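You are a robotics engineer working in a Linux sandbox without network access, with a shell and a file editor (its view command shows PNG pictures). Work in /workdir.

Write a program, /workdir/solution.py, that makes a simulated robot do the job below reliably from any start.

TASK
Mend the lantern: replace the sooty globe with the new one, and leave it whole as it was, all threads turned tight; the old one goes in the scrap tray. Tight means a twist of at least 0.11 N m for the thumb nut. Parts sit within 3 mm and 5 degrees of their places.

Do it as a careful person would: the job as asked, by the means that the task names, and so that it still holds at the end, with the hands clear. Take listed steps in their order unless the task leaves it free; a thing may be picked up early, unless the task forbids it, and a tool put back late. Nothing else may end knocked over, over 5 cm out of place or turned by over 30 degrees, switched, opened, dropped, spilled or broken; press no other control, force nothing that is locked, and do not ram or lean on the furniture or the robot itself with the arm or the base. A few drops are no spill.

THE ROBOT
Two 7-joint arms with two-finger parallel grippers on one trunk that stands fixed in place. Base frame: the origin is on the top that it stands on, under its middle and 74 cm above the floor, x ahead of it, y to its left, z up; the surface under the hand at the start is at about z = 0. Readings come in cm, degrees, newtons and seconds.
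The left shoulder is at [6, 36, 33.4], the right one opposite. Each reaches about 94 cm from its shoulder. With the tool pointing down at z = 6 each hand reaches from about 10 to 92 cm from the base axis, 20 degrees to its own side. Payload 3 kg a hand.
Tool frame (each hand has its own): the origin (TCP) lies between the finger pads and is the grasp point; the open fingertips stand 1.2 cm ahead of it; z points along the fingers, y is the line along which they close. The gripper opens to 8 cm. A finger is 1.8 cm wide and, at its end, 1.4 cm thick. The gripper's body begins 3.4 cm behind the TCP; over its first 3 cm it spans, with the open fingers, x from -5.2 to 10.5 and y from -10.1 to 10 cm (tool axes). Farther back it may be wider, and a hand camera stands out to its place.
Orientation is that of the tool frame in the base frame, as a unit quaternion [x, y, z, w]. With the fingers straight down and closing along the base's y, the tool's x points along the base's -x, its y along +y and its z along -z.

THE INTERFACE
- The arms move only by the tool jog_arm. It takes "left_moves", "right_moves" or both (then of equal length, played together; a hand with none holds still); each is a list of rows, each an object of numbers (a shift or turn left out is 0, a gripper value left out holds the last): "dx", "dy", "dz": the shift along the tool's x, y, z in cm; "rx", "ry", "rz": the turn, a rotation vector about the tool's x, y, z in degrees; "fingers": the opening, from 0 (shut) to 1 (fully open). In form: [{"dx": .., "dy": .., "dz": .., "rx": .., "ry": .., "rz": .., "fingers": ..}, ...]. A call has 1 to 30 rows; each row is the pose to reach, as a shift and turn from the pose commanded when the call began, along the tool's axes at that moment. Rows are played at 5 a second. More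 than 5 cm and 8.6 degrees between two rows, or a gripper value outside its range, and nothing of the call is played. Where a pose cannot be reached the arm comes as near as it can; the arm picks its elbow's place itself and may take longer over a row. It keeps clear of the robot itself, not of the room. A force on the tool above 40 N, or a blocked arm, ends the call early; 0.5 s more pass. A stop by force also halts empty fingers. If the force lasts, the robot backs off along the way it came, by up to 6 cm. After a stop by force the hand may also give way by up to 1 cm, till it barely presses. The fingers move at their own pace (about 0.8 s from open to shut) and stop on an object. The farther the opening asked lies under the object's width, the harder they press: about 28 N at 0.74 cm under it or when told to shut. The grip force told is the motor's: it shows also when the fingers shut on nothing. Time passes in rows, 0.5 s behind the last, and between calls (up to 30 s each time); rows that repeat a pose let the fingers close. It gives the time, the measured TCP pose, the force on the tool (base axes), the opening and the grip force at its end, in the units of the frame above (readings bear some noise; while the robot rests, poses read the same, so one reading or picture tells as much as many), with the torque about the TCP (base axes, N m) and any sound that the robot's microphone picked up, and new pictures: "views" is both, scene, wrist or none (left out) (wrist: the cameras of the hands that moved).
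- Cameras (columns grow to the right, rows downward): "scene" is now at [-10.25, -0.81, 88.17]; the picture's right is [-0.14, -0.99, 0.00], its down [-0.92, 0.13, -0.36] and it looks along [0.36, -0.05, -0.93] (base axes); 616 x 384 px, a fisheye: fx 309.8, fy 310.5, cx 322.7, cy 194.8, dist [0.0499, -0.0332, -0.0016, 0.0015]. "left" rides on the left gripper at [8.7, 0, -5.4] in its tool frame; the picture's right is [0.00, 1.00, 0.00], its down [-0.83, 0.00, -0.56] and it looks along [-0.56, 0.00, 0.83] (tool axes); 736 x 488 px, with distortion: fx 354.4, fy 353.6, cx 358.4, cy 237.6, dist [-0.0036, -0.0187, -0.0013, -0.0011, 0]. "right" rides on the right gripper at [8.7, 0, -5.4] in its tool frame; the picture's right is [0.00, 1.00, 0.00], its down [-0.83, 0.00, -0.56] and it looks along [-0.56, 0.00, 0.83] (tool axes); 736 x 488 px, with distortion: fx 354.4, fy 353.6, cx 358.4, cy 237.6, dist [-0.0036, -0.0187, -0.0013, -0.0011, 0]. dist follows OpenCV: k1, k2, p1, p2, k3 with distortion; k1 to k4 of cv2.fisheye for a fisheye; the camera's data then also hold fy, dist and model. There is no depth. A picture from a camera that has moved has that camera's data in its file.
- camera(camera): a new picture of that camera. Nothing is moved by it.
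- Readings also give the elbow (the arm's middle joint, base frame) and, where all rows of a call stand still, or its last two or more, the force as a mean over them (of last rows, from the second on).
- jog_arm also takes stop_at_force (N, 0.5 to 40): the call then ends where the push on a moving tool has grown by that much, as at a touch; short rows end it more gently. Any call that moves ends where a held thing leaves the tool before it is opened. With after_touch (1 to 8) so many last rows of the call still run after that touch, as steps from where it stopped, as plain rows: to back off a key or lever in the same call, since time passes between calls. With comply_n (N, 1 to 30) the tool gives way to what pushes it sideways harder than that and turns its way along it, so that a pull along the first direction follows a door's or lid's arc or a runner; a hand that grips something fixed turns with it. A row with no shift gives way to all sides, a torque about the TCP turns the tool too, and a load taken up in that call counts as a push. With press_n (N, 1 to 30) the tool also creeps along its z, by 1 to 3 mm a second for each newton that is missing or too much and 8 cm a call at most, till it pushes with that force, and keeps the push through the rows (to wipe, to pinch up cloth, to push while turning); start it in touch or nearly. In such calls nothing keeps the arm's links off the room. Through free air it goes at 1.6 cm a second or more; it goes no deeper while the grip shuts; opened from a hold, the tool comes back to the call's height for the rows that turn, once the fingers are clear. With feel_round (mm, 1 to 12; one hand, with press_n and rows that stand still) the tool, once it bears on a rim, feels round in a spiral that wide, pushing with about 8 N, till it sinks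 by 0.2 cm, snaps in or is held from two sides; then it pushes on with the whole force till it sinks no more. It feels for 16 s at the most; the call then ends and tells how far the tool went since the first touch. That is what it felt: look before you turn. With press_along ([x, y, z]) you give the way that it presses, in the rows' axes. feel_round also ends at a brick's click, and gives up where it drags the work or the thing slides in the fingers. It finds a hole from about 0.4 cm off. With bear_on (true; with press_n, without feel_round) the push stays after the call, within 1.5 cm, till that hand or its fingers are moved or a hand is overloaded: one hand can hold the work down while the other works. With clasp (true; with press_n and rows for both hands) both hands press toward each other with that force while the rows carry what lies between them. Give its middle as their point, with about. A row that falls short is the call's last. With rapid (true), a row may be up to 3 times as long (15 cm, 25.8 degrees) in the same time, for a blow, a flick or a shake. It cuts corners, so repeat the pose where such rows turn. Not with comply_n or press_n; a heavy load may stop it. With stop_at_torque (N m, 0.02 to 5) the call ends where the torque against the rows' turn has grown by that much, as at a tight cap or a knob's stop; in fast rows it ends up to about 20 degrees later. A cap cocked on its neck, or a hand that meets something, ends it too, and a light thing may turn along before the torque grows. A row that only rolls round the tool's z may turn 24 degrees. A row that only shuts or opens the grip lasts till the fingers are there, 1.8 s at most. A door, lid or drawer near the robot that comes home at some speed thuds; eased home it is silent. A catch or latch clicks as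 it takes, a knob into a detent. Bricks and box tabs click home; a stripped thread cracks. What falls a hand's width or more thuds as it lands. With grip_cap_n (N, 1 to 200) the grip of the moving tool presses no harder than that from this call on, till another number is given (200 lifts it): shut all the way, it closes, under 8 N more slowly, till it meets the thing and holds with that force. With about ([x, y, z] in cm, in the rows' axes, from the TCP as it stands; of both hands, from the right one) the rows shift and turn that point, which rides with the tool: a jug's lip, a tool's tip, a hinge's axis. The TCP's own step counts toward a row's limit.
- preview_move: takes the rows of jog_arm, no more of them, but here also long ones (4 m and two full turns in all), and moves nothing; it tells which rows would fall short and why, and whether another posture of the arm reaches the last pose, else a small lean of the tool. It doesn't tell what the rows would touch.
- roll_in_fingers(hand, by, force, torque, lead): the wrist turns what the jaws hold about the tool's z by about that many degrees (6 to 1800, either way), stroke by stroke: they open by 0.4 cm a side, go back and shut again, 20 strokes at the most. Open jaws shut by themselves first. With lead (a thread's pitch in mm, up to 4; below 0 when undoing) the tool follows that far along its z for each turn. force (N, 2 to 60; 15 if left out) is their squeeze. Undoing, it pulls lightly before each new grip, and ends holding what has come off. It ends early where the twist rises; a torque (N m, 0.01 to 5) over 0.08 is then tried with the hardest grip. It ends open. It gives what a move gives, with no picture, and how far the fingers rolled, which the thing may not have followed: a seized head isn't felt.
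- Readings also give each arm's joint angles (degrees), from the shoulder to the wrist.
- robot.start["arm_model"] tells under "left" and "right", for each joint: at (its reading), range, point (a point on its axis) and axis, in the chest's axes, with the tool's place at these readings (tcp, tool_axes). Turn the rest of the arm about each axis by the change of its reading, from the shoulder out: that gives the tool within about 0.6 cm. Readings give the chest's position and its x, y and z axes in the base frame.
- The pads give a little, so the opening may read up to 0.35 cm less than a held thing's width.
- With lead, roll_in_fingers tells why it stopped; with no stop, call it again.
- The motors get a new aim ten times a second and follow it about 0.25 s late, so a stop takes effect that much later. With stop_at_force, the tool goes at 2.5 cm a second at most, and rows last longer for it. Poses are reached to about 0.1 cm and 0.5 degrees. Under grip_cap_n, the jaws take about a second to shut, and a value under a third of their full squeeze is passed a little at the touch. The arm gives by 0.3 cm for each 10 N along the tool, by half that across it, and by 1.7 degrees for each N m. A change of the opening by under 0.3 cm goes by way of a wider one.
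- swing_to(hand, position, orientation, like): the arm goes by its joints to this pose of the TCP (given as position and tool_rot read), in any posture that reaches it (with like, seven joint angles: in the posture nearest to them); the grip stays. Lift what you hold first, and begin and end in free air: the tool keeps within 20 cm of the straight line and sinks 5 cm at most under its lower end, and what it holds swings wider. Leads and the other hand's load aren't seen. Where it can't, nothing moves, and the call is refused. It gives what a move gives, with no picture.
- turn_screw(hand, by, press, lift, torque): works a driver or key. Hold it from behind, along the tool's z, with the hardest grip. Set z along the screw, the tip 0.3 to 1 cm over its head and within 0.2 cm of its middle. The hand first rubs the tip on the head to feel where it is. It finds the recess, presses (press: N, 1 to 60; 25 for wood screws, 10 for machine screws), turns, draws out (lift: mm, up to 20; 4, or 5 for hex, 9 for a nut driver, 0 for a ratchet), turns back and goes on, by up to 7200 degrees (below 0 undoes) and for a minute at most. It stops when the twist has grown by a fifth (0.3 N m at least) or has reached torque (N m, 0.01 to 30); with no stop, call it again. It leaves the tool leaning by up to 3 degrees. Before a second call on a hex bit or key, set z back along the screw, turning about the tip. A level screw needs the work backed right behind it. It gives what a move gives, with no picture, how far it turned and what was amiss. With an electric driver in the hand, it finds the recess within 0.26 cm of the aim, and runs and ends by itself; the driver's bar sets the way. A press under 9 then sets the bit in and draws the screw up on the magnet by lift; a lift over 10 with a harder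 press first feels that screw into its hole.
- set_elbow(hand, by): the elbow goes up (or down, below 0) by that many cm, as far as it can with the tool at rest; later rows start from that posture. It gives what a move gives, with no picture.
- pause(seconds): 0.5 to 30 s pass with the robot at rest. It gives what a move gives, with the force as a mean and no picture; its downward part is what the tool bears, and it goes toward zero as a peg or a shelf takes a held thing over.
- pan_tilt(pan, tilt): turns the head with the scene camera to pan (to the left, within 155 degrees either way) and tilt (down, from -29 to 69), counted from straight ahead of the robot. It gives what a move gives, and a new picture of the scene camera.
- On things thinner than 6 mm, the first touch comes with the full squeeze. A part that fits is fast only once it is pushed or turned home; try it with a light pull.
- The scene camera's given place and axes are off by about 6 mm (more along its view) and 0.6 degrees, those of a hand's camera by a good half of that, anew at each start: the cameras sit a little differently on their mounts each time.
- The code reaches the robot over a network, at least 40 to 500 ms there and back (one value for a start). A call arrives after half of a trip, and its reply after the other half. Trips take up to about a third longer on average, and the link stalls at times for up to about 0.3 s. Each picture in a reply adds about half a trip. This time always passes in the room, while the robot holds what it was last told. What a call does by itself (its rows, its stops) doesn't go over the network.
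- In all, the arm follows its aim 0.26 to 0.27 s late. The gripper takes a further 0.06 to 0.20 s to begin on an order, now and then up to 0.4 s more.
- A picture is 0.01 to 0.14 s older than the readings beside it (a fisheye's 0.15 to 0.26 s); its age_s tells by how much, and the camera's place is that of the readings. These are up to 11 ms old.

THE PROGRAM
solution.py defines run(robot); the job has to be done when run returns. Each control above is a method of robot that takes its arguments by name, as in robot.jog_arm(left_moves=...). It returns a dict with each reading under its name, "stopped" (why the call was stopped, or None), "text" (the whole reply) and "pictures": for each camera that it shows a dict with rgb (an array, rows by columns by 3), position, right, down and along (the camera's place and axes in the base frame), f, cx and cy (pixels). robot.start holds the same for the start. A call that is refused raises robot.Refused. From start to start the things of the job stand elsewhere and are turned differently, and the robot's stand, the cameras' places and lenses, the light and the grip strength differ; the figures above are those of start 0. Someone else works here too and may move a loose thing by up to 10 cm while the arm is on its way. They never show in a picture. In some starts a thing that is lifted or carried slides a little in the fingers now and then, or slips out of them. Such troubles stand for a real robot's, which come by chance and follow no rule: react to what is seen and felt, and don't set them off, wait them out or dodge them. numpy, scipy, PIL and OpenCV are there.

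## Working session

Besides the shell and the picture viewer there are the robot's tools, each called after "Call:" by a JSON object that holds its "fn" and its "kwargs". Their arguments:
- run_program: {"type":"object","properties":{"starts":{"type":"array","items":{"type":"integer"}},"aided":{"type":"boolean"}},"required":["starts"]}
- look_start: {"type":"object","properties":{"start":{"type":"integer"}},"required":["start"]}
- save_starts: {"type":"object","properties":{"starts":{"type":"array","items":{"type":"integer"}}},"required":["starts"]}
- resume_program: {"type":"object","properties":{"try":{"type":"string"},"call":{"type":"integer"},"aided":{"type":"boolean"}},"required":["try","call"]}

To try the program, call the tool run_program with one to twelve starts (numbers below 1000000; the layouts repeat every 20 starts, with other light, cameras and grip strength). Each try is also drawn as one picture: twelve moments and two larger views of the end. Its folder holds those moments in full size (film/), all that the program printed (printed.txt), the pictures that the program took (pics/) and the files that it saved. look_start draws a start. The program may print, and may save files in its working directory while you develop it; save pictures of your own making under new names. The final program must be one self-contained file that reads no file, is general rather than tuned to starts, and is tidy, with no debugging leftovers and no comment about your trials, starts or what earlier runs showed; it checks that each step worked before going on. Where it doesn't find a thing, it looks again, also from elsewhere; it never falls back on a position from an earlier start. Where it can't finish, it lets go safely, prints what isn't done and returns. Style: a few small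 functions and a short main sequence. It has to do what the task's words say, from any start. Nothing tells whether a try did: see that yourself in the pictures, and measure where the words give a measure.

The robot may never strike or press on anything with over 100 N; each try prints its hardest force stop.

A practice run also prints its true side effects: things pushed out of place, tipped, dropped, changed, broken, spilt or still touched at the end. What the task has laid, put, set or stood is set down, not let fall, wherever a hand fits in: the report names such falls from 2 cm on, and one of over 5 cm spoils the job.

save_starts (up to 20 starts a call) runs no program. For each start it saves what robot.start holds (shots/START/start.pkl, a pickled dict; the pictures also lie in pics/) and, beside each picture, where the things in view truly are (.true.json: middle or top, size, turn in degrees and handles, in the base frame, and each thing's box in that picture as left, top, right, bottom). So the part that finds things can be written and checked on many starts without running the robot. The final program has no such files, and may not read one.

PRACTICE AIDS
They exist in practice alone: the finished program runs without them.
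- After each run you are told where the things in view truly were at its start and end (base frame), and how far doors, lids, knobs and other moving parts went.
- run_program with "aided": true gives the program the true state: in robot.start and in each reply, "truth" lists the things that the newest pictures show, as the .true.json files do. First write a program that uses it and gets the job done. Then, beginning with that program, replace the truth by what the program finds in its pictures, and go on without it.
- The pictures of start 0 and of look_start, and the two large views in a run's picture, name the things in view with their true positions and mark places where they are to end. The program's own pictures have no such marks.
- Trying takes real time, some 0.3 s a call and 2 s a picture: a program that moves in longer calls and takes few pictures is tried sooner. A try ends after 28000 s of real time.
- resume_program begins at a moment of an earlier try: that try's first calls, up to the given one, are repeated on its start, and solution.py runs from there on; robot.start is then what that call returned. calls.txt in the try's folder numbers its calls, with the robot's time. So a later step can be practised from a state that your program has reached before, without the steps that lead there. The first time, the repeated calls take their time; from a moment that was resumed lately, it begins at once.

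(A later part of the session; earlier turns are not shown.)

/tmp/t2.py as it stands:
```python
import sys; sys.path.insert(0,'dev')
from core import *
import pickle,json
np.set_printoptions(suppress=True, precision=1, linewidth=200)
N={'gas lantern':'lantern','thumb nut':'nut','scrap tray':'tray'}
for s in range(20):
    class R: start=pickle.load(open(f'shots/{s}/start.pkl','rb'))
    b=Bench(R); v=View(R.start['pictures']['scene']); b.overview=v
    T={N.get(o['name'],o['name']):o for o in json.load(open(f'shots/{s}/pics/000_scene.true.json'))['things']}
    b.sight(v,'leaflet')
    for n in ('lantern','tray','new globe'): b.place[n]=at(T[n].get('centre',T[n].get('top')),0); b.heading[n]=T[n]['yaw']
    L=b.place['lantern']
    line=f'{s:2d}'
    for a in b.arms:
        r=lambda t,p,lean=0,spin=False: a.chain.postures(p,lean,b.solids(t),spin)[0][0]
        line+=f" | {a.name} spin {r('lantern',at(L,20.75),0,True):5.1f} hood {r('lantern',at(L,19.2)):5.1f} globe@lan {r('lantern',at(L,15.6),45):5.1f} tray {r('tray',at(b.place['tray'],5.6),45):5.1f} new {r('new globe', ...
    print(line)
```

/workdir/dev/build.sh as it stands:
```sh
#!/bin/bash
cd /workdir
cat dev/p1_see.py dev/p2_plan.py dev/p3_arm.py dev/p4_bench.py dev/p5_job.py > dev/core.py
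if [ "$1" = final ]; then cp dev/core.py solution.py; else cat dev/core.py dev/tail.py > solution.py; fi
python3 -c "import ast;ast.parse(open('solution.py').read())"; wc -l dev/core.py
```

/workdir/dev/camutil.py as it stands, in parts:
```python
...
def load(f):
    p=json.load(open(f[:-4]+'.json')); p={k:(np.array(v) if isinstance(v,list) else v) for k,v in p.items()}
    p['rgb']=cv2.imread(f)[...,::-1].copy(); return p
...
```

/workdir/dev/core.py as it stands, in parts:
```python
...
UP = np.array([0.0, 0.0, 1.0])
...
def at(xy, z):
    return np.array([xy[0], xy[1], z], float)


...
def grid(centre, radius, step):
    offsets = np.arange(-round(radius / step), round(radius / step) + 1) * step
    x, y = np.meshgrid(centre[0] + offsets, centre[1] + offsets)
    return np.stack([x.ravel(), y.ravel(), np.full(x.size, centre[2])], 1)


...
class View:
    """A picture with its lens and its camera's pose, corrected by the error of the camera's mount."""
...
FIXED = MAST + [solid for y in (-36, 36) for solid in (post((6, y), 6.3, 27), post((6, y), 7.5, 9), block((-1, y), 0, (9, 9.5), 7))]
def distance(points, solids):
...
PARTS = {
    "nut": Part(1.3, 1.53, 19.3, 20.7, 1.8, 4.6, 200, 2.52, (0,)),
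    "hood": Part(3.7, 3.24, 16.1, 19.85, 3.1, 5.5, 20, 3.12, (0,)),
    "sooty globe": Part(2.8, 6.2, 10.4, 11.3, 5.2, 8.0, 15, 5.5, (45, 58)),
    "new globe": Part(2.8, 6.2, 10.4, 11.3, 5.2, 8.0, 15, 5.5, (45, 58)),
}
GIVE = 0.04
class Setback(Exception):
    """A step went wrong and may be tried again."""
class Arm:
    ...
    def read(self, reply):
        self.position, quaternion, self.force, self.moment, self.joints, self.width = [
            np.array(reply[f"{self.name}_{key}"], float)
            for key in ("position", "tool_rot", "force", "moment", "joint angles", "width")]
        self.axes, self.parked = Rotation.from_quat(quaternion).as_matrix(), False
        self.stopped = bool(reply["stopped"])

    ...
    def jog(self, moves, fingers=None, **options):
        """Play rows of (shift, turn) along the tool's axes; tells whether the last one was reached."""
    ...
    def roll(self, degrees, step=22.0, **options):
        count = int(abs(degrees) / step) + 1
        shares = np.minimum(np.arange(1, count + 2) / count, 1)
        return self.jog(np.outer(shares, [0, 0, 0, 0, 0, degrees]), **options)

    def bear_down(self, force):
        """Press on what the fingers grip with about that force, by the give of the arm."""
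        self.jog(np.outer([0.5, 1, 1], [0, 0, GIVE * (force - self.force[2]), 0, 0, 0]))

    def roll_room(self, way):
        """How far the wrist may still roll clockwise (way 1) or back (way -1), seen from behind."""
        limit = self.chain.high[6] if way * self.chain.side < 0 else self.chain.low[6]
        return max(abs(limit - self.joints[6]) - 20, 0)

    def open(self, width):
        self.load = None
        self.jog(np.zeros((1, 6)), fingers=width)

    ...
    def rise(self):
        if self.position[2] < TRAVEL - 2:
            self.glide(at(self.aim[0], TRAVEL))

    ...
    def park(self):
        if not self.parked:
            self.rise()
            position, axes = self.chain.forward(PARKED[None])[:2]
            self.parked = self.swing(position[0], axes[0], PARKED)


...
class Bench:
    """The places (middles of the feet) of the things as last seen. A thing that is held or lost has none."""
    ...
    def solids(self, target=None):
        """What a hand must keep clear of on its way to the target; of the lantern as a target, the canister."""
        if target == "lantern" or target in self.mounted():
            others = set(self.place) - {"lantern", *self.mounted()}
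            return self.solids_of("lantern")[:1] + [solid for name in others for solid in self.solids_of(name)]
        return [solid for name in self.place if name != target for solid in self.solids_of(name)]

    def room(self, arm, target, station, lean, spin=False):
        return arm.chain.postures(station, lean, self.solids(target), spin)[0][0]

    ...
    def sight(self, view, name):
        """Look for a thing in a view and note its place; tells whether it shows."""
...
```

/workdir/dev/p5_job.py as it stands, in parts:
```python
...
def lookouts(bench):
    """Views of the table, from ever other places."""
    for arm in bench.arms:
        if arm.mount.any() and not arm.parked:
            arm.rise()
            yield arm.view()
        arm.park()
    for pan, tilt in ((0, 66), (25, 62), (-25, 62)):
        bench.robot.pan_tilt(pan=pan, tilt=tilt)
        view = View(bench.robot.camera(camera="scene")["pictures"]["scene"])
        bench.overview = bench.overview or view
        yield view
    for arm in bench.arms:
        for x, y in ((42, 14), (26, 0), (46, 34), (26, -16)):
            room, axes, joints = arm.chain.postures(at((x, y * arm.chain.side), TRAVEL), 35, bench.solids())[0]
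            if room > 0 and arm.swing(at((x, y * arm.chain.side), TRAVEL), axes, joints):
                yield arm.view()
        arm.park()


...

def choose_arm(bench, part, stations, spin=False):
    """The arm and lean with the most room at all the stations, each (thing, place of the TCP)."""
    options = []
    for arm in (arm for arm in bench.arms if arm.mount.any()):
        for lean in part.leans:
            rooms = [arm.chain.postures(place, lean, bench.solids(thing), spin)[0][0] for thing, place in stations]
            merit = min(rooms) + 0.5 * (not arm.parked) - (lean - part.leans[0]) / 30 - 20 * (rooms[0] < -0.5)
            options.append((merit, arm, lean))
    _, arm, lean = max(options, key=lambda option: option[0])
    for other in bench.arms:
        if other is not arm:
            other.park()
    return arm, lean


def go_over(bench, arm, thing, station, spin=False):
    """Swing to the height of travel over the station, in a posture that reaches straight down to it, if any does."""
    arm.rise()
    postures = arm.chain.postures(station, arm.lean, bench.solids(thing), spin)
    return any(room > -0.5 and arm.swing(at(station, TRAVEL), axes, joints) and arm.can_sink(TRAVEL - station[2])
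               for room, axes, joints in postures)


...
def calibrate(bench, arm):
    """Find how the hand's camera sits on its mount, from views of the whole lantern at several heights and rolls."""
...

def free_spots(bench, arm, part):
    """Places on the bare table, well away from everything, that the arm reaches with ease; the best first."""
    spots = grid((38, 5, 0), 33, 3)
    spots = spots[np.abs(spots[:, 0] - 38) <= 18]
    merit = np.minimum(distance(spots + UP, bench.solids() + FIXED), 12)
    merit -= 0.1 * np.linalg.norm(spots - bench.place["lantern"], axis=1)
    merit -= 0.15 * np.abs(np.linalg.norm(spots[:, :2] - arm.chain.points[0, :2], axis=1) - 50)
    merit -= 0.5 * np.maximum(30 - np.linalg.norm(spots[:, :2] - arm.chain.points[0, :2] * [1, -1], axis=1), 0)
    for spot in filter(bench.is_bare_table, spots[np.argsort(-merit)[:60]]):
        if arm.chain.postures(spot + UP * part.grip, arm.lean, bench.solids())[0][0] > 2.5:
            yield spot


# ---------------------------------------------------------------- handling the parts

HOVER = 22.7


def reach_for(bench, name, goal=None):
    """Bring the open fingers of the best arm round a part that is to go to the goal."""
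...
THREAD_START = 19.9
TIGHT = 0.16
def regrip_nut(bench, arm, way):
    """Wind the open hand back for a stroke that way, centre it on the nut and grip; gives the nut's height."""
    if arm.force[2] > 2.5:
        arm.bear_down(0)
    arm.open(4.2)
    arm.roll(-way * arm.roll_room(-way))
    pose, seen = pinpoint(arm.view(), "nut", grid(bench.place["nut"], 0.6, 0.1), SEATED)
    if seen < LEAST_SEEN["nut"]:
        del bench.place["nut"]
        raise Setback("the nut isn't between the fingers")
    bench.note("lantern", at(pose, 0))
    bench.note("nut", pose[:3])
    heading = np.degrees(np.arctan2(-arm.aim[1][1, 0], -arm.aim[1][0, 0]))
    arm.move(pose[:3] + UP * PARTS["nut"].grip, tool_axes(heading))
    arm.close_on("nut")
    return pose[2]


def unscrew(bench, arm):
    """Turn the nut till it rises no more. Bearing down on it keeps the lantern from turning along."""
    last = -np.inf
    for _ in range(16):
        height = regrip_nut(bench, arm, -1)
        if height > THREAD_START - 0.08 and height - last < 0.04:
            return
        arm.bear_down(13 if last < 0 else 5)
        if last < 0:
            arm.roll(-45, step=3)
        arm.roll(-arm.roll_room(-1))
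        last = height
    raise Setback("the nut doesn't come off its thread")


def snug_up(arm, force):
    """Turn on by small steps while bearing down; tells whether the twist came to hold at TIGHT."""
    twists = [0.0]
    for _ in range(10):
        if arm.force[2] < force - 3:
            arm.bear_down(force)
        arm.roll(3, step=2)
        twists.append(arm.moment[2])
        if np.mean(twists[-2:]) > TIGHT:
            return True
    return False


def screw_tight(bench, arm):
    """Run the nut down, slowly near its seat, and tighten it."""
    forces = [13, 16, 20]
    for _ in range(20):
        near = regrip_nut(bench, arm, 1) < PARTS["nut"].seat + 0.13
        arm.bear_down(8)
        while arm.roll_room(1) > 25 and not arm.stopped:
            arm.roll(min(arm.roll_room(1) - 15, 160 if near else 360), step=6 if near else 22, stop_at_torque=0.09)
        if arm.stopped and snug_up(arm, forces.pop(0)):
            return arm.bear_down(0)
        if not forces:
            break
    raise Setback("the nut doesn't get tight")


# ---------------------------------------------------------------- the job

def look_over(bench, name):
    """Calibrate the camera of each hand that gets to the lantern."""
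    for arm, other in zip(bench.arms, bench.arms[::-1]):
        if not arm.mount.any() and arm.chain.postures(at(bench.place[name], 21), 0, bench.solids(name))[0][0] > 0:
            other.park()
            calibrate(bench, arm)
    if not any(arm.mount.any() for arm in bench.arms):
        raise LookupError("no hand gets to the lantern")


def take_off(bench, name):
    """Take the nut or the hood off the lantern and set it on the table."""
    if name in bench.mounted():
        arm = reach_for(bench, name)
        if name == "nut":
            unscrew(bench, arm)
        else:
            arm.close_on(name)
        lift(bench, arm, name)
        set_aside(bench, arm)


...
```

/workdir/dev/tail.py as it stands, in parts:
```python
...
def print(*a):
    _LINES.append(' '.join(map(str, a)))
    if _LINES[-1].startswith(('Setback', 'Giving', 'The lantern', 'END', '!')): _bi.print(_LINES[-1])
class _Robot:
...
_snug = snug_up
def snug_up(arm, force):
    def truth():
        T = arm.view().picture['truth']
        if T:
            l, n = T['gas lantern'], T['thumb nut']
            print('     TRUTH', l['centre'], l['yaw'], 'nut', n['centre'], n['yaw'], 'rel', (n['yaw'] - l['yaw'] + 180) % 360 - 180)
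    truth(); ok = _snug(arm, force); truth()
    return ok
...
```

```bash
cd /workdir; sed -n 1,45p runs/017_start6/log.txt | grep -E "mount|fit" | cut -c1-170 | tail -22; python3 - <<'E'
s=open('dev/p3_arm.py').read()
s=s.replace('''        self.jog(np.outer([0.5, 1, 1], [0, 0, GIVE * (force - self.force[2]), 0, 0, 0]))
''','''        for _ in range(2):
            if abs(force - self.force[2]) > 2.5:
                self.jog(np.outer([0.5, 1, 1], [0, 0, GIVE * (force - self.force[2]), 0, 0, 0]))
''')
open('dev/p3_arm.py','w').write(s)
s=open('dev/p5_job.py').read()
s=s.replace('''    if arm.force[2] > 2.5:
        arm.bear_down(0)
    arm.open(4.2)''','''    arm.bear_down(0)
    arm.open(4.2)''')
a=s.index('def unscrew(bench, arm):'); b=s.index('# ---------------------------------------------------------------- the job')
s=s[:a]+'''def unscrew(bench, arm):
    """Turn the nut till it rises no more. Bearing down on it keeps the lantern from turning along."""
    last = None
    for _ in range(16):
        height = regrip_nut(bench, arm, -1)
        if last is None:
            for _ in range(6):
                arm.bear_down(14)
                arm.roll(-7, step=3)
        elif height > THREAD_START - 0.08 and height - last < 0.04:
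            return
        arm.bear_down(6)
        arm.roll(-arm.roll_room(-1))
        last = height
    raise Setback("the nut doesn't come off its thread")


def run_down(bench, arm):
    """Turn the nut down its thread, slowly near its seat, till the twist rises there."""
    for _ in range(16):
        near = regrip_nut(bench, arm, 1) < PARTS["nut"].seat + 0.13
        while arm.roll_room(1) > 25:
            arm.bear_down(9)
            stroke, step = (130, 6) if near else (360, 22)
            if not arm.roll(min(arm.roll_room(1) - 15, stroke), step, stop_at_torque=0.09):
                break
        if near and arm.stopped:
            return
    raise Setback("the nut doesn't run down to its seat")


def snug_up(bench, arm):
    """Turn on by small steps till the twist holds at TIGHT; grip anew before the fingers slide onto the hood."""
    for force in (13, 15, 17):
        lowest = regrip_nut(bench, arm, 1) + PARTS["nut"].grip - 0.3
        twists = [0.0]
        while len(twists) < 20 and arm.position[2] > lowest:
            arm.bear_down(force + 3 * (max(twists) > 0.12))
            arm.roll(3, step=2)
            twists.append(arm.moment[2])
            if np.mean(twists[-2:]) > TIGHT:
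                return arm.bear_down(0)
    raise Setback("the nut doesn't get tight")


'''+s[b:]
s=s.replace('''    screw_tight(bench, arm)
''','''    run_down(bench, arm)
    snug_up(bench, arm)
''')
a=s.index('def choose_arm('); b=s.index('def go_over(')
s=s[:a]+'''def choose_arm(bench, part, stations, spin=False):
    """The arm and lean with the most room at all the stations, each (thing, place of the TCP), else at the first."""
    options = []
    for arm in bench.arms:
        for lean in part.leans:
            rooms = [bench.room(arm, thing, place, lean, spin) for thing, place in stations]
            merit = min(rooms) + 0.5 * (not arm.parked) - (lean - part.leans[0]) / 30 - 20 * (rooms[0] < -0.5)
            options.append((merit, arm, lean))
    return max(options, key=lambda option: option[0])[1:]


'''+s[b:]
s=s.replace('''    arm.rise()
    postures = arm.chain''','''    for other in bench.arms:
        if other is not arm:
            other.park()
    arm.rise()
    postures = arm.chain''')
a=s.index('def free_spots('); b=s.index('# ---------------------------------------------------------------- handling the parts')
s=s[:a]+'''def free_spots(bench, arm, part):
    """Places on the bare table, well away from everything; the best first.

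    The arm reaches them with ease, and so does the one that can bring the part to the lantern.
    """
    fitter = choose_arm(bench, part, [("lantern", bench.place["lantern"] + UP * (part.seat + part.grip))])[0]
    spots = grid((38, 5, 0), 33, 3)
    spots = spots[np.abs(spots[:, 0] - 38) <= 18]
    merit = np.minimum(distance(spots + UP, bench.solids() + FIXED), 12)
    merit -= 0.05 * np.linalg.norm(spots - bench.place["lantern"], axis=1)
    for other in bench.arms:
        reach = np.linalg.norm(spots[:, :2] - other.chain.points[0, :2], axis=1)
        merit -= (0.4 if other in (arm, fitter) else 0.1) * np.maximum(np.abs(reach - 47) - 14, 0)
    for spot in filter(bench.is_bare_table, spots[np.argsort(-merit)[:80]]):
        if all(bench.room(user, None, spot + UP * part.grip, arm.lean) > 2 for user in {arm, fitter}):
            yield spot


'''+s[b:]
a=s.index('def look_over('); b=s.index('def take_off(')
s=s[:a]+'''def look_over(bench, _):
    for arm in bench.arms:
        if not arm.mount.any():
            calibrate(bench, arm)


'''+s[b:]
open('dev/p5_job.py','w').write(s)
s=open('dev/tail.py').read()
s=s.replace("def snug_up(arm, force):","def snug_up(bench, arm):").replace("truth(); ok = _snug(arm, force); truth()","truth(); ok = _snug(bench, arm); truth()")
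open('dev/tail.py','w').write(s)
E
dev/build.sh; sed -i 's/next(free_spots(b,a,PARTS\[.nut.\]),\[0,0\])\[:2\]/next(free_spots(b,a,PARTS["nut"]),[0,0])[:2]/' /tmp/t2.py
cat > /tmp/t3.py <<'E'
import sys; sys.path.insert(0,'dev')
from core import *
import pickle,json,time
np.set_printoptions(suppress=True, precision=1, linewidth=200)
N={'gas lantern':'lantern','thumb nut':'nut','scrap tray':'tray'}
for s in range(20):
    class R: start=pickle.load(open(f'shots/{s}/start.pkl','rb'))
    b=Bench(R); v=View(R.start['pictures']['scene']); b.overview=v
    T={N.get(o['name'],o['name']):o for o in json.load(open(f'shots/{s}/pics/000_scene.true.json'))['things']}
    b.sight(v,'leaflet')
    for n in ('lantern','tray','new globe'): b.place[n]=at(T[n].get('centre',T[n].get('top')),0); b.heading[n]=T[n]['yaw']
    line=f"{s:2d} L{b.place['lantern'][:2]} T{b.place['tray'][:2]} G{b.place['new globe'][:2]}"; t=time.time()
    b.arms[0].parked=True
    for n in ('nut','hood'):
        p=next(free_spots(b,b.arms[1],PARTS[n]),None)
        if p is None: line+=' NONE'; continue
        line+=f" | {n} {p[:2]} clear {distance(p+UP,b.solids()+FIXED):.0f} reach {np.linalg.norm(p[:2]-[6,-36]):.0f} {np.linalg.norm(p[:2]-[6,36]):.0f}"; b.place[n]=p
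    print(line, round(time.time()-t,1))
E
python3 /tmp/t3.py
```

```text
        mount [-0.01 -0.11 -0.43 -0.08  0.02 -0.  ]
        fit calibrate v[2, 3] hood [22.21 19.73 16.1   0.    0.  ] seen 0.82 err [0.21 0.13 0.  ] tilt 0 yaw -68.0
        fit calibrate v[2, 3] nut [22.21 19.74 19.22  0.    0.  ] seen 0.73 err [ 0.21  0.14 -0.13] tilt 0 yaw -68.0
        mount [-0.2  -0.02 -0.48 -0.01  0.16  0.09]
        fit calibrate v[2, 3, 4] hood [22.18 19.72 16.1   0.    0.  ] seen 0.75 err [0.18 0.12 0.  ] tilt 0 yaw -68.0
        fit calibrate v[2, 3, 4] nut [22.17 19.72 19.25  0.    0.  ] seen 0.71 err [ 0.17  0.12 -0.1 ] tilt 0 yaw -68.0
        mount [-0.27  0.01 -0.51  0.09  0.24  0.1 ]
        fit calibrate v[2, 3, 4, 5] hood [22.08 19.66 16.1   0.    0.  ] seen 0.77 err [0.08 0.06 0.  ] tilt 0 yaw -68.0
        fit calibrate v[2, 3, 4, 5] nut [22.08 19.66 19.28  0.    0.  ] seen 0.70 err [ 0.08  0.06 -0.07] tilt 0 yaw -68.0
        mount [-0.35  0.14 -0.48  0.4   0.21  0.17]
        fit calibrate v[2, 3, 4, 5] lantern [22.12 19.71  0.    0.    0.  ] seen 0.29 err [ 0.12  0.11 -0.05] tilt 0 yaw -68.0
        fit calibrate v[2, 3, 4, 5] hood [22.1  19.68 16.1   0.    0.  ] seen 0.77 err [0.1  0.08 0.  ] tilt 0 yaw -68.0
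        fit calibrate v[2, 3, 4, 5] nut [22.1  19.68 19.28  0.    0.  ] seen 0.70 err [ 0.1   0.08 -0.07] tilt 0 yaw -68.0
        mount [-0.33  0.14 -0.49  0.4   0.16 -0.04]
        fit calibrate v[7] hood [22.1  19.22 16.1   0.    0.  ] seen 0.77 err [ 0.1  -0.38  0.  ] tilt 0 yaw -68.0
        fit calibrate v[7] hood [22.12 19.2  16.1   0.    0.  ] seen 0.77 err [ 0.12 -0.4   0.  ] tilt 0 yaw -68.0
        fit calibrate v[7] nut [22.08 19.25 19.2   0.    0.  ] seen 0.59 err [ 0.08 -0.35 -0.15] tilt 0 yaw -68.0
        mount [ 0.   -0.05  0.04 -0.02 -0.01 -0.01]
        fit calibrate v[7, 8] hood [21.96 19.53 16.1   0.    0.  ] seen 0.73 err [-0.04 -0.07  0.  ] tilt 0 yaw -68.0
        fit calibrate v[7, 8] nut [21.95 19.55 19.28  0.    0.  ] seen 0.66 err [-0.05 -0.05 -0.07] tilt 0 yaw -68.0
        mount [-0.07  0.22  0.22 -0.11  0.03  0.04]
        fit calibrate v[7, 8, 9] hood [22.04 19.59 16.1   0.    0.  ] seen 0.70 err [ 0.04 -0.01  0.  ] tilt 0 yaw -68.0
965 dev/core.py
 0 L[25.  5.] T[ 26.4 -11.7] G[10.4 15.8] | nut [38 17] clear 12 reach 62 37 | hood [26 23] clear 12 reach 62 24 3.7
 1 L[30.2 20.5] T[20.5  4. ] G[32.6 35.6] | nut [ 29 -13] clear 11 reach 33 54 | hood [ 38 -25] clear 13 reach 34 69 2.6
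 2 L[35.7  2.6] T[19.6 -4.9] G[19.8 10.5] | nut [32 20] clear 12 reach 62 31 | hood [ 35 -16] clear 11 reach 35 60 2.4
 3 L[16.1 16.3] T[19.4 -6.8] G[18.1 28.7] | nut [ 50 -28] clear 12 reach 45 78 | hood [ 38 -28] clear 11 reach 33 72 2.8
 4 L[26.6 16.5] T[21.1 -0.1] G[41.5 27.6] | nut [41  5] clear 12 reach 54 47 | hood [ 35 -16] clear 13 reach 35 60 3.0
 5 L[21.7 21.9] T[13.3  0.1] G[29.  34.9] | nut [38 14] clear 13 reach 59 39 | hood [32  2] clear 12 reach 46 43 2.3
 6 L[22.  19.6] T[32.5 -9.7] G[51.2 17.6] | nut [35  8] clear 11 reach 53 40 | hood [38 20] clear 11 reach 64 36 2.5
 7 L[24.2  9.6] T[ 33.2 -16.5] G[37.2 14.1] | nut [44  2] clear 11 reach 54 51 | hood [20 -4] clear 9 reach 35 42 2.5
 8 L[39.2  0.6] T[ 21.3 -10.5] G[29.5 19.4] | nut [ 41 -19] clear 13 reach 39 65 | hood [23  8] clear 10 reach 47 33 3.1
 9 L[22.1 -6.2] T[ 28.5 -26.9] G[26.9 11.9] | nut [38  2] clear 12 reach 50 47 | hood [44 14] clear 12 reach 63 44 3.6
10 L[21.6 -3.5] T[ 25.9 -24.7] G[22.  13.1] | nut [38 11] clear 12 reach 57 41 | hood [32 23] clear 11 reach 64 29 2.5
11 L[30.7 10.1] T[ 21.1 -13.1] G[27.8 27.4] | nut [50  8] clear 13 reach 62 52 | hood [38 -4] clear 10 reach 45 51 2.2
12 L[20.8 20. ] T[19.6 -8.9] G[8.9 6.7] | nut [38 14] clear 13 reach 59 39 | hood [50  5] clear 12 reach 60 54 2.4
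13 L[34.7  2.7] T[ 23.1 -15.6] G[25.2 19.2] | nut [ 41 -13] clear 11 reach 42 60 | hood [41 20] clear 13 reach 66 38 2.8
14 L[37.4  0.6] T[ 20.2 -23. ] G[25.9 23.5] | nut [20  5] clear 12 reach 43 34 | hood [ 38 -16] clear 11 reach 38 61 2.3
15 L[47. 21.] T[24.7 15.1] G[32.7 39.4] | nut [32 -4] clear 12 reach 41 48 | hood [ 35 -19] clear 13 reach 34 62 2.3
16 L[29.1  5.8] T[ 20.  -16.2] G[41.8 27. ] | nut [23 23] clear 13 reach 61 21 | hood [32 20] clear 8 reach 62 31 2.5
17 L[37.6 -4.8] T[ 21.3 -20. ] G[13.5 19.3] | nut [23  5] clear 12 reach 44 35 | hood [38 14] clear 13 reach 59 39 2.2
18 L[34.2  2.2] T[ 25.9 -24.1] G[26.7 27. ] | nut [20 14] clear 12 reach 52 26 | hood [47 14] clear 12 reach 65 47 2.5
19 L[17.7  5.9] T[ 33.4 -13.2] G[25.3 20.9] | nut [35  8] clear 12 reach 53 40 | hood [38 20] clear 10 reach 64 36 2.5
```

Call:
{"fn": "run_program", "kwargs": {"starts": [9,10,11,13,15,16,17,18,19,6,23,32], "aided": true}}

```text
start 9: the program ran to its end; ended at 828 s after 505 calls; force stops 0; side effects: none; picture: runs/018_start9/film.png
truly, at the start (base frame, cm): gas lantern middle [22.1, -6.2, 10.4], turned -131.0 degrees; new globe middle [26.9, 11.9, 3.1], turned 64.0 degrees; hood middle [22.1, -6.2, 17.7], turned -131.0 degrees; thumb nut middle [22.1, -6.2, 20.1], turned -131.0 degrees; sooty globe middle [22.1, -6.2, 13.5], turned -131.0 degrees; scrap tray top [28.5, -26.9, 0.4], turned -75.0 degrees; leaflet middle [59.4, -21.4, 13.3], turned -92.0 degrees
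truly, at the end (base frame, cm): gas lantern middle [21.5, -6.4, 10.4], turned -144.0 degrees; new globe middle [21.6, -6.4, 13.5], turned -36.0 degrees; hood middle [21.5, -6.5, 17.7], turned -91.0 degrees; thumb nut middle [21.5, -6.4, 20.0], turned 123.0 degrees; sooty globe middle [28.1, -27.0, 3.5], turned -37.0 degrees; scrap tray top [28.5, -26.9, 0.4], turned -75.0 degrees
Setback: the hood is no longer between the fingers.
Setback: the new globe is no longer between the fingers.
Setback: the nut is no longer between the fingers.
Setback: the nut is no longer between the fingers.
The lantern is mended.
END clock 828.4 calls 505 views 91 cpu 89

start 10: the program ran to its end; ended at 795 s after 469 calls; force stops 0; side effects: none; picture: runs/018_start10/film.png
truly, at the start (base frame, cm): gas lantern middle [21.6, -3.5, 10.4], turned -72.0 degrees; new globe middle [22.0, 13.1, 3.1], turned -47.0 degrees; hood middle [21.6, -3.5, 17.7], turned -72.0 degrees; thumb nut middle [21.6, -3.5, 20.1], turned -72.0 degrees; sooty globe middle [21.6, -3.5, 13.5], turned -72.0 degrees; scrap tray top [25.9, -24.7, 0.4], turned -113.0 degrees; leaflet middle [50.8, -21.3, 13.3], turned -81.0 degrees
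truly, at the end (base frame, cm): gas lantern middle [20.6, -3.9, 10.4], turned -76.0 degrees; new globe middle [20.6, -3.9, 13.5], turned -64.0 degrees; hood middle [20.6, -3.9, 17.7], turned 47.0 degrees; thumb nut middle [20.6, -3.9, 20.0], turned 96.0 degrees; sooty globe middle [26.0, -24.9, 3.5], turned -60.0 degrees; scrap tray top [25.9, -24.7, 0.4], turned -113.0 degrees
Setback: the hood is no longer between the fingers.
Setback: the hood is no longer between the fingers.
Setback: the nut is no longer between the fingers.
The lantern is mended.
END clock 795.3 calls 469 views 88 cpu 79

start 11: the program ran to its end; ended at 666 s after 422 calls; force stops 0; side effects: none; picture: runs/018_start11/film.png
truly, at the start (base frame, cm): gas lantern middle [30.7, 10.1, 10.4], turned -18.0 degrees; new globe middle [27.8, 27.4, 3.1], turned 115.0 degrees; hood middle [30.7, 10.1, 17.7], turned -18.0 degrees; thumb nut middle [30.7, 10.1, 20.1], turned -18.0 degrees; sooty globe middle [30.7, 10.1, 13.5], turned -18.0 degrees; scrap tray top [21.1, -13.1, 0.4], turned -121.0 degrees
truly, at the end (base frame, cm): gas lantern middle [30.5, 11.0, 10.4], turned -15.0 degrees; new globe middle [30.5, 11.0, 13.5], turned 31.0 degrees; hood middle [30.4, 11.0, 17.7], turned 8.0 degrees; thumb nut middle [30.5, 11.0, 20.0], turned 122.0 degrees; sooty globe middle [20.1, -13.0, 3.5], turned -31.0 degrees; scrap tray top [21.1, -13.1, 0.4], turned -121.0 degrees
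The lantern is mended.
END clock 666.1 calls 422 views 78 cpu 59

start 13: the program ran to its end; ended at 858 s after 496 calls; force stops 0; side effects: none; picture: runs/018_start13/film.png
truly, at the start (base frame, cm): gas lantern middle [34.7, 2.7, 10.4], turned -135.0 degrees; new globe middle [25.2, 19.2, 3.1], turned -41.0 degrees; hood middle [34.7, 2.7, 17.7], turned -135.0 degrees; thumb nut middle [34.7, 2.7, 20.1], turned -135.0 degrees; sooty globe middle [34.7, 2.7, 13.5], turned -135.0 degrees; scrap tray top [23.1, -15.6, 0.4], turned -71.0 degrees; leaflet middle [59.8, -21.6, 13.3], turned -97.0 degrees
truly, at the end (base frame, cm): gas lantern middle [35.5, 3.1, 10.4], turned -147.0 degrees; new globe middle [35.5, 3.1, 13.5], turned -46.0 degrees; hood middle [35.5, 3.1, 17.7], turned -58.0 degrees; thumb nut middle [35.5, 3.1, 20.0], turned -12.0 degrees; sooty globe middle [24.0, -16.0, 3.5], turned -83.0 degrees; scrap tray top [23.1, -15.6, 0.4], turned -71.0 degrees
Setback: the nut doesn't get tight.
The lantern is mended.
END clock 857.4 calls 496 views 83 cpu 60

start 15: the program ran to its end; ended at 728 s after 446 calls; force stops 0; side effects: none; picture: runs/018_start15/film.png
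truly, at the start (base frame, cm): gas lantern middle [47.0, 21.0, 10.4], turned -90.0 degrees; new globe middle [32.7, 39.4, 3.1], turned -178.0 degrees; hood middle [47.0, 21.0, 17.7], turned -90.0 degrees; thumb nut middle [47.0, 21.0, 20.1], turned -90.0 degrees; sooty globe middle [47.0, 21.0, 13.5], turned -90.0 degrees; scrap tray top [24.7, 15.1, 0.4], turned 86.0 degrees; leaflet middle [58.9, -20.5, 13.3], turned -74.0 degrees; scrap tray middle [24.7, 15.1, 1.5], turned 86.0 degrees
truly, at the end (base frame, cm): gas lantern middle [47.8, 21.8, 10.4], turned -93.0 degrees; new globe middle [47.9, 21.8, 13.5], turned 141.0 degrees; hood middle [47.9, 21.8, 17.7], turned -153.0 degrees; thumb nut middle [47.8, 21.8, 20.0], turned -156.0 degrees; sooty globe middle [25.0, 15.0, 3.5], turned -165.0 degrees
The lantern is mended.
END clock 727.8 calls 446 views 77 cpu 58

start 16: the program ran to its end; ended at 728 s after 419 calls; force stops 0; side effects: none; picture: runs/018_start16/film.png
truly, at the start (base frame, cm): gas lantern middle [29.1, 5.8, 10.4], turned -142.0 degrees; new globe middle [41.8, 27.0, 3.1], turned 1.0 degrees; hood middle [29.1, 5.8, 17.7], turned -142.0 degrees; thumb nut middle [29.1, 5.8, 20.1], turned -142.0 degrees; sooty globe middle [29.1, 5.8, 13.5], turned -142.0 degrees; scrap tray top [20.0, -16.2, 0.4], turned -105.0 degrees; leaflet middle [52.9, -8.1, 13.3], turned -101.0 degrees
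truly, at the end (base frame, cm): gas lantern middle [28.7, 5.6, 10.4], turned -151.0 degrees; new globe middle [28.6, 5.5, 13.5], turned -106.0 degrees; hood middle [28.7, 5.5, 17.7], turned 19.0 degrees; thumb nut middle [28.7, 5.6, 20.0], turned 0.0 degrees; sooty globe middle [19.9, -15.9, 3.5], turned -165.0 degrees; scrap tray top [20.0, -16.2, 0.4], turned -105.0 degrees
The lantern is mended.
END clock 728.0 calls 419 views 75 cpu 58

start 17: the program ran to its end; ended at 643 s after 354 calls; force stops 0; side effects: none; picture: runs/018_start17/film.png
truly, at the start (base frame, cm): gas lantern middle [37.6, -4.8, 10.4], turned -92.0 degrees; new globe middle [13.5, 19.3, 3.1], turned -119.0 degrees; hood middle [37.6, -4.8, 17.7], turned -92.0 degrees; thumb nut middle [37.6, -4.8, 20.1], turned -92.0 degrees; sooty globe middle [37.6, -4.8, 13.5], turned -92.0 degrees; scrap tray top [21.3, -20.0, 0.4], turned -112.0 degrees; leaflet middle [62.2, -14.8, 13.3], turned -85.0 degrees
truly, at the end (base frame, cm): gas lantern middle [37.8, -4.6, 10.4], turned -85.0 degrees; new globe middle [37.8, -4.6, 13.5], turned -117.0 degrees; hood middle [37.8, -4.6, 17.7], turned 32.0 degrees; thumb nut middle [48.1, 6.8, 0.8], turned 43.0 degrees; sooty globe middle [20.8, -20.0, 3.5], turned -57.0 degrees; scrap tray top [21.3, -20.0, 0.4], turned -112.0 degrees
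Setback: the nut is no longer between the fingers.
Setback: the sooty globe is no longer between the fingers.
Setback: the nut isn't where it was.
Setback: the nut isn't where it was.
Setback: the nut is no longer between the fingers.
Setback: the nut is no longer between the fingers.
Setback: the left arm finds no way down to the nut.
Setback: the left arm finds no way down to the nut.
Giving up, as it went wrong too often. Not done: screw the thumb nut tight.
END clock 642.9 calls 354 views 77 cpu 123

start 18: the program ran to its end; ended at 531 s after 275 calls; force stops 0; side effects: none; picture: runs/018_start18/film.png
truly, at the start (base frame, cm): gas lantern middle [34.2, 2.2, 10.4], turned -65.0 degrees; new globe middle [26.7, 27.0, 3.1], turned -33.0 degrees; hood middle [34.2, 2.2, 17.7], turned -65.0 degrees; thumb nut middle [34.2, 2.2, 20.1], turned -65.0 degrees; sooty globe middle [34.2, 2.2, 13.5], turned -65.0 degrees; scrap tray top [25.9, -24.1, 0.4], turned -92.0 degrees; leaflet middle [52.4, -29.4, 13.3], turned -89.0 degrees
truly, at the end (base frame, cm): gas lantern middle [34.2, 2.4, 10.4], turned -60.0 degrees; new globe middle [34.3, 2.3, 13.5], turned 9.0 degrees; hood middle [20.2, 8.8, 2.2], turned -128.0 degrees; thumb nut middle [20.0, 13.9, 0.8], turned -124.0 degrees; sooty globe middle [26.0, -25.0, 3.5], turned -53.0 degrees; scrap tray top [25.9, -24.1, 0.4], turned -92.0 degrees
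Setback: the hood is no longer between the fingers.
Setback: the hood isn't where it was.
Setback: the hood isn't where it was.
Setback: the hood isn't where it was.
Setback: the hood isn't where it was.
Setback: the hood isn't where it was.
Setback: the hood isn't where it was.
Giving up, as it went wrong too often. Not done: put the hood back, screw the thumb nut tight.
END clock 530.5 calls 275 views 58 cpu 88

start 19: the program ran to its end; ended at 815 s after 484 calls; force stops 0; side effects: none; picture: runs/018_start19/film.png
truly, at the start (base frame, cm): gas lantern middle [17.7, 5.9, 10.4], turned -68.0 degrees; new globe middle [25.3, 20.9, 3.1], turned 76.0 degrees; hood middle [17.7, 5.9, 17.7], turned -68.0 degrees; thumb nut middle [17.7, 5.9, 20.1], turned -68.0 degrees; scrap tray top [33.4, -13.2, 0.4], turned -108.0 degrees; leaflet middle [61.9, -3.1, 13.3], turned -89.0 degrees
truly, at the end (base frame, cm): gas lantern middle [18.4, 6.4, 10.4], turned -73.0 degrees; hood middle [18.5, 6.4, 17.7], turned -64.0 degrees; thumb nut middle [18.4, 6.4, 20.0], turned 155.0 degrees; sooty globe middle [33.0, -14.1, 3.5], turned -82.0 degrees; scrap tray top [33.4, -13.2, 0.4], turned -108.0 degrees
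Setback: the new globe doesn't sink home.
The lantern is mended.
END clock 815.2 calls 484 views 85 cpu 67

start 6: the program ran to its end; ended at 561 s after 281 calls; force stops 0; side effects: lantern worn is still touched; picture: runs/018_start6/film.png
truly, at the start (base frame, cm): gas lantern middle [22.0, 19.6, 10.4], turned -68.0 degrees; new globe middle [51.2, 17.6, 3.1], turned 146.0 degrees; hood middle [22.0, 19.6, 17.7], turned -68.0 degrees; thumb nut middle [22.0, 19.6, 20.1], turned -68.0 degrees; sooty globe middle [22.0, 19.6, 13.5], turned -68.0 degrees; scrap tray top [32.5, -9.7, 0.4], turned -97.0 degrees; leaflet middle [54.9, -16.6, 13.3], turned -97.0 degrees
truly, at the end (base frame, cm): gas lantern middle [21.7, 20.0, 10.4], turned -57.0 degrees; new globe middle [46.0, 25.7, 2.8], turned -148.0 degrees; hood middle [20.1, 5.0, 1.6], turned -103.0 degrees; thumb nut middle [35.1, 7.9, 0.8], turned 72.0 degrees; sooty globe middle [41.0, 19.9, 7.1], turned -93.0 degrees; scrap tray top [32.5, -9.7, 0.4], turned -97.0 degrees; scrap tray middle [32.5, -9.7, 1.5], turned -97.0 degrees; leaflet middle [54.9, -16.6, 13.3], turned -97.0 degrees
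Setback: the new globe is no longer between the fingers.
Setback: the new globe doesn't show upright between the fingers.
Setback: the new globe doesn't show upright between the fingers.
Setback: the new globe doesn't show upright between the fingers.
Setback: the new globe doesn't show upright between the fingers.
Setback: the new globe doesn't show upright between the fingers.
Giving up, as it went wrong too often. Not done: set the new globe in, put the hood back, screw the thumb nut tight.
Setback: the new globe doesn't show upright between the fingers.
Setback: the new globe doesn't show upright between the fingers.
Setback: the new globe doesn't show upright between the fingers.
END clock 560.1 calls 281 views 54 cpu 73

start 23: the program ran to its end; ended at 664 s after 367 calls; force stops 0; side effects: none; picture: runs/018_start23/film.png
truly, at the start (base frame, cm): gas lantern middle [16.1, 16.3, 10.4], turned -88.0 degrees; new globe middle [18.1, 28.7, 3.1], turned 130.0 degrees; hood middle [16.1, 16.3, 17.7], turned -88.0 degrees; thumb nut middle [16.1, 16.3, 20.1], turned -88.0 degrees; sooty globe middle [16.1, 16.3, 13.5], turned -88.0 degrees; scrap tray top [19.4, -6.8, 0.4], turned -91.0 degrees; leaflet middle [44.5, 3.9, 13.3], turned -83.0 degrees
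truly, at the end (base frame, cm): gas lantern middle [15.2, 16.2, 10.4], turned -77.0 degrees; new globe middle [18.1, 28.7, 3.1], turned 130.0 degrees; hood middle [38.1, -28.0, 1.6], turned -131.0 degrees; sooty globe middle [19.1, -7.1, 3.5], turned -84.0 degrees; scrap tray top [19.4, -6.8, 0.4], turned -91.0 degrees
Setback: the hood is no longer between the fingers.
Setback: the left arm finds no way down to the new globe.
Setback: the left arm finds no way down to the new globe.
Setback: the left arm finds no way down to the new globe.
Setback: the left arm finds no way down to the new globe.
Setback: the left arm finds no way down to the new globe.
Setback: the left arm finds no way down to the new globe.
Giving up, as it went wrong too often. Not done: set the new globe in, put the hood back, screw the thumb nut tight.
END clock 663.4 calls 367 views 39 cpu 67

start 32: the program ran to its end; ended at 961 s after 515 calls; force stops 0; side effects: none; picture: runs/018_start32/film.png
truly, at the start (base frame, cm): gas lantern middle [20.8, 20.0, 10.4], turned -83.0 degrees; new globe middle [8.9, 6.7, 3.1], turned -23.0 degrees; hood middle [20.8, 20.0, 17.7], turned -83.0 degrees; thumb nut middle [20.8, 20.0, 20.1], turned -83.0 degrees; sooty globe middle [20.8, 20.0, 13.5], turned -83.0 degrees; scrap tray top [19.6, -8.9, 0.4], turned -10.0 degrees
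truly, at the end (base frame, cm): gas lantern middle [20.4, 21.5, 10.4], turned -90.0 degrees; new globe middle [20.5, 21.4, 13.5], turned -110.0 degrees; hood middle [20.3, 21.5, 17.7], turned -86.0 degrees; thumb nut middle [20.4, 21.5, 20.0], turned -145.0 degrees; sooty globe middle [19.0, -9.0, 3.5], turned -7.0 degrees; scrap tray top [19.6, -8.9, 0.4], turned -10.0 degrees
Setback: the nut is no longer between the fingers.
Setback: the nut isn't where it was.
Setback: the nut isn't where it was.
Setback: the nut isn't where it was.
Setback: the nut is no longer between the fingers.
The lantern is mended.
END clock 961.3 calls 515 views 100 cpu 122
```

```bash
cd /workdir; cat > /tmp/drops.py <<'E'
import sys,re,pickle
for d in sys.argv[1:]:
    lines=open(d+'/log.txt').read().split('\n')
    L=pickle.load(open(d+'/log.pkl','rb'))
    for i,l in enumerate(lines):
        m=re.match(r'Setback: the (.*) is no longer',l)
        if m:
            name={'nut':'thumb nut'}.get(m.group(1),m.group(1))
            prev=[x for x in lines[:i] if re.match(r'\s*\d+ +[\d.]+ [lr] ',x)]
            call=int(prev[-1].split()[0])
            lift=[x for x in prev if ' close_on' in x][-1]
            after=[v['truth'][name] for v in L['views'] if v['call']>call and name in v['truth']]
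            f=lambda x: ' '.join(re.sub(r' +',' ',x).split(' F[')[0].split())
            print(d[5:],name,'| grip',f(lift),'| lost',f(prev[-1]),'thud' if 'thud' in prev[-1] else '','| then',(after[0]['centre'],after[0].get('tilt')) if after else None)
E
python3 /tmp/drops.py runs/018_start*
```

```text
018_start10 hood | grip 245 430.2 r close_on<put_on p[31.99 22.8 3.11] | lost 247 435.0 r rise<go_over p[31.92 22.82 36.19]  | then ([32.3, 23.5, 1.6], 0)
018_start10 hood | grip 262 459.1 r close_on<put_on p[32.37 23.47 3.11] | lost 264 464.4 r rise<go_over p[32.41 23.27 35.74] thud | then ([31.9, 23.6, 1.6], 0)
018_start10 thumb nut | grip 317 552.6 l close_on<put_on p[37.94 11. 1.77] | lost 319 556.1 l rise<go_over p[38.01 11.09 16.72]  | then ([37.5, 11.2, 0.8], 0)
018_start17 thumb nut | grip 127 214.7 r close_on<regrip_nut p[37.78 -4.66 21.72] | lost 129 219.8 r rise<go_over p[37.64 -4.52 35.97] thud | then ([20.8, -3.0, 0.8], 180)
018_start17 sooty globe | grip 176 328.2 l close_on<scrap p[37.84 -4.58 15.47] | lost 177 334.1 l lift<scrap p[37.88 -4.56 25.28]  | then ([37.9, -4.6, 13.5], 0)
018_start17 thumb nut | grip 315 566.0 r close_on<put_on p[20.73 -3.07 1.85] | lost 327 581.2 r roll<measure_axis p[37.78 -4.59 24.52] thud | then ([48.2, 7.3, 0.8], 0)
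018_start17 thumb nut | grip 344 618.1 l close_on<put_on p[48.19 7.19 1.82] | lost 346 621.9 l rise<go_over p[48.5 7.21 23.01] thud | then ([48.1, 6.8, 0.8], 0)
018_start18 hood | grip 150 251.0 r close_on<take_off p[34.11 2.38 19.25] | lost 152 258.3 r rise<go_over p[34.03 2.47 35.98] thud | then ([20.2, 8.8, 2.2], 123)
018_start23 hood | grip 158 327.8 r close_on<take_off p[15.2 16.17 19.2 ] | lost 159 331.6 r lift<take_off p[15.3 16.13 23.92]  | then ([15.2, 16.2, 17.7], 0)
018_start32 thumb nut | grip 286 526.2 r close_on<put_on p[38.1 13.93 1.79] | lost 288 530.1 r rise<go_over p[38.13 14.05 19.73]  | then ([42.3, 15.2, 0.8], 180)
018_start32 thumb nut | grip 340 626.7 r close_on<put_on p[42.33 14.98 1.79] | lost 343 634.0 r swing<go_over p[21.32 19.97 36.05] thud | then ([38.6, 18.0, 0.8], 0)
018_start6 new globe | grip 216 424.5 l close_on<put_on p[51.11 17.63 5.24] | lost 218 429.0 l rise<go_over p[50.92 17.6 31.71] thud | then ([46.0, 25.7, 2.8], 90)
018_start9 hood | grip 163 276.9 l close_on<take_off p[21.93 -5.83 19.25] | lost 164 281.0 l lift<take_off p[22.06 -5.91 24.43]  | then ([22.0, -5.9, 17.7], 0)
018_start9 new globe | grip 232 395.6 l close_on<put_on p[26.76 11.81 5.29] | lost 234 398.9 l rise<go_over p[26.84 11.76 21.97]  | then ([27.6, 8.8, 3.1], 0)
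018_start9 thumb nut | grip 320 536.9 r close_on<put_on p[41.15 8.04 1.81] | lost 322 540.5 r rise<go_over p[41.01 7.84 21.75]  | then ([41.2, 8.1, 0.8], 0)
018_start9 thumb nut | grip 338 566.0 r close_on<put_on p[41.08 8.14 1.83] | lost 341 572.9 r swing<go_over p[30.92 0.56 39.54] thud | then ([39.7, 7.2, 0.8], 0)
```

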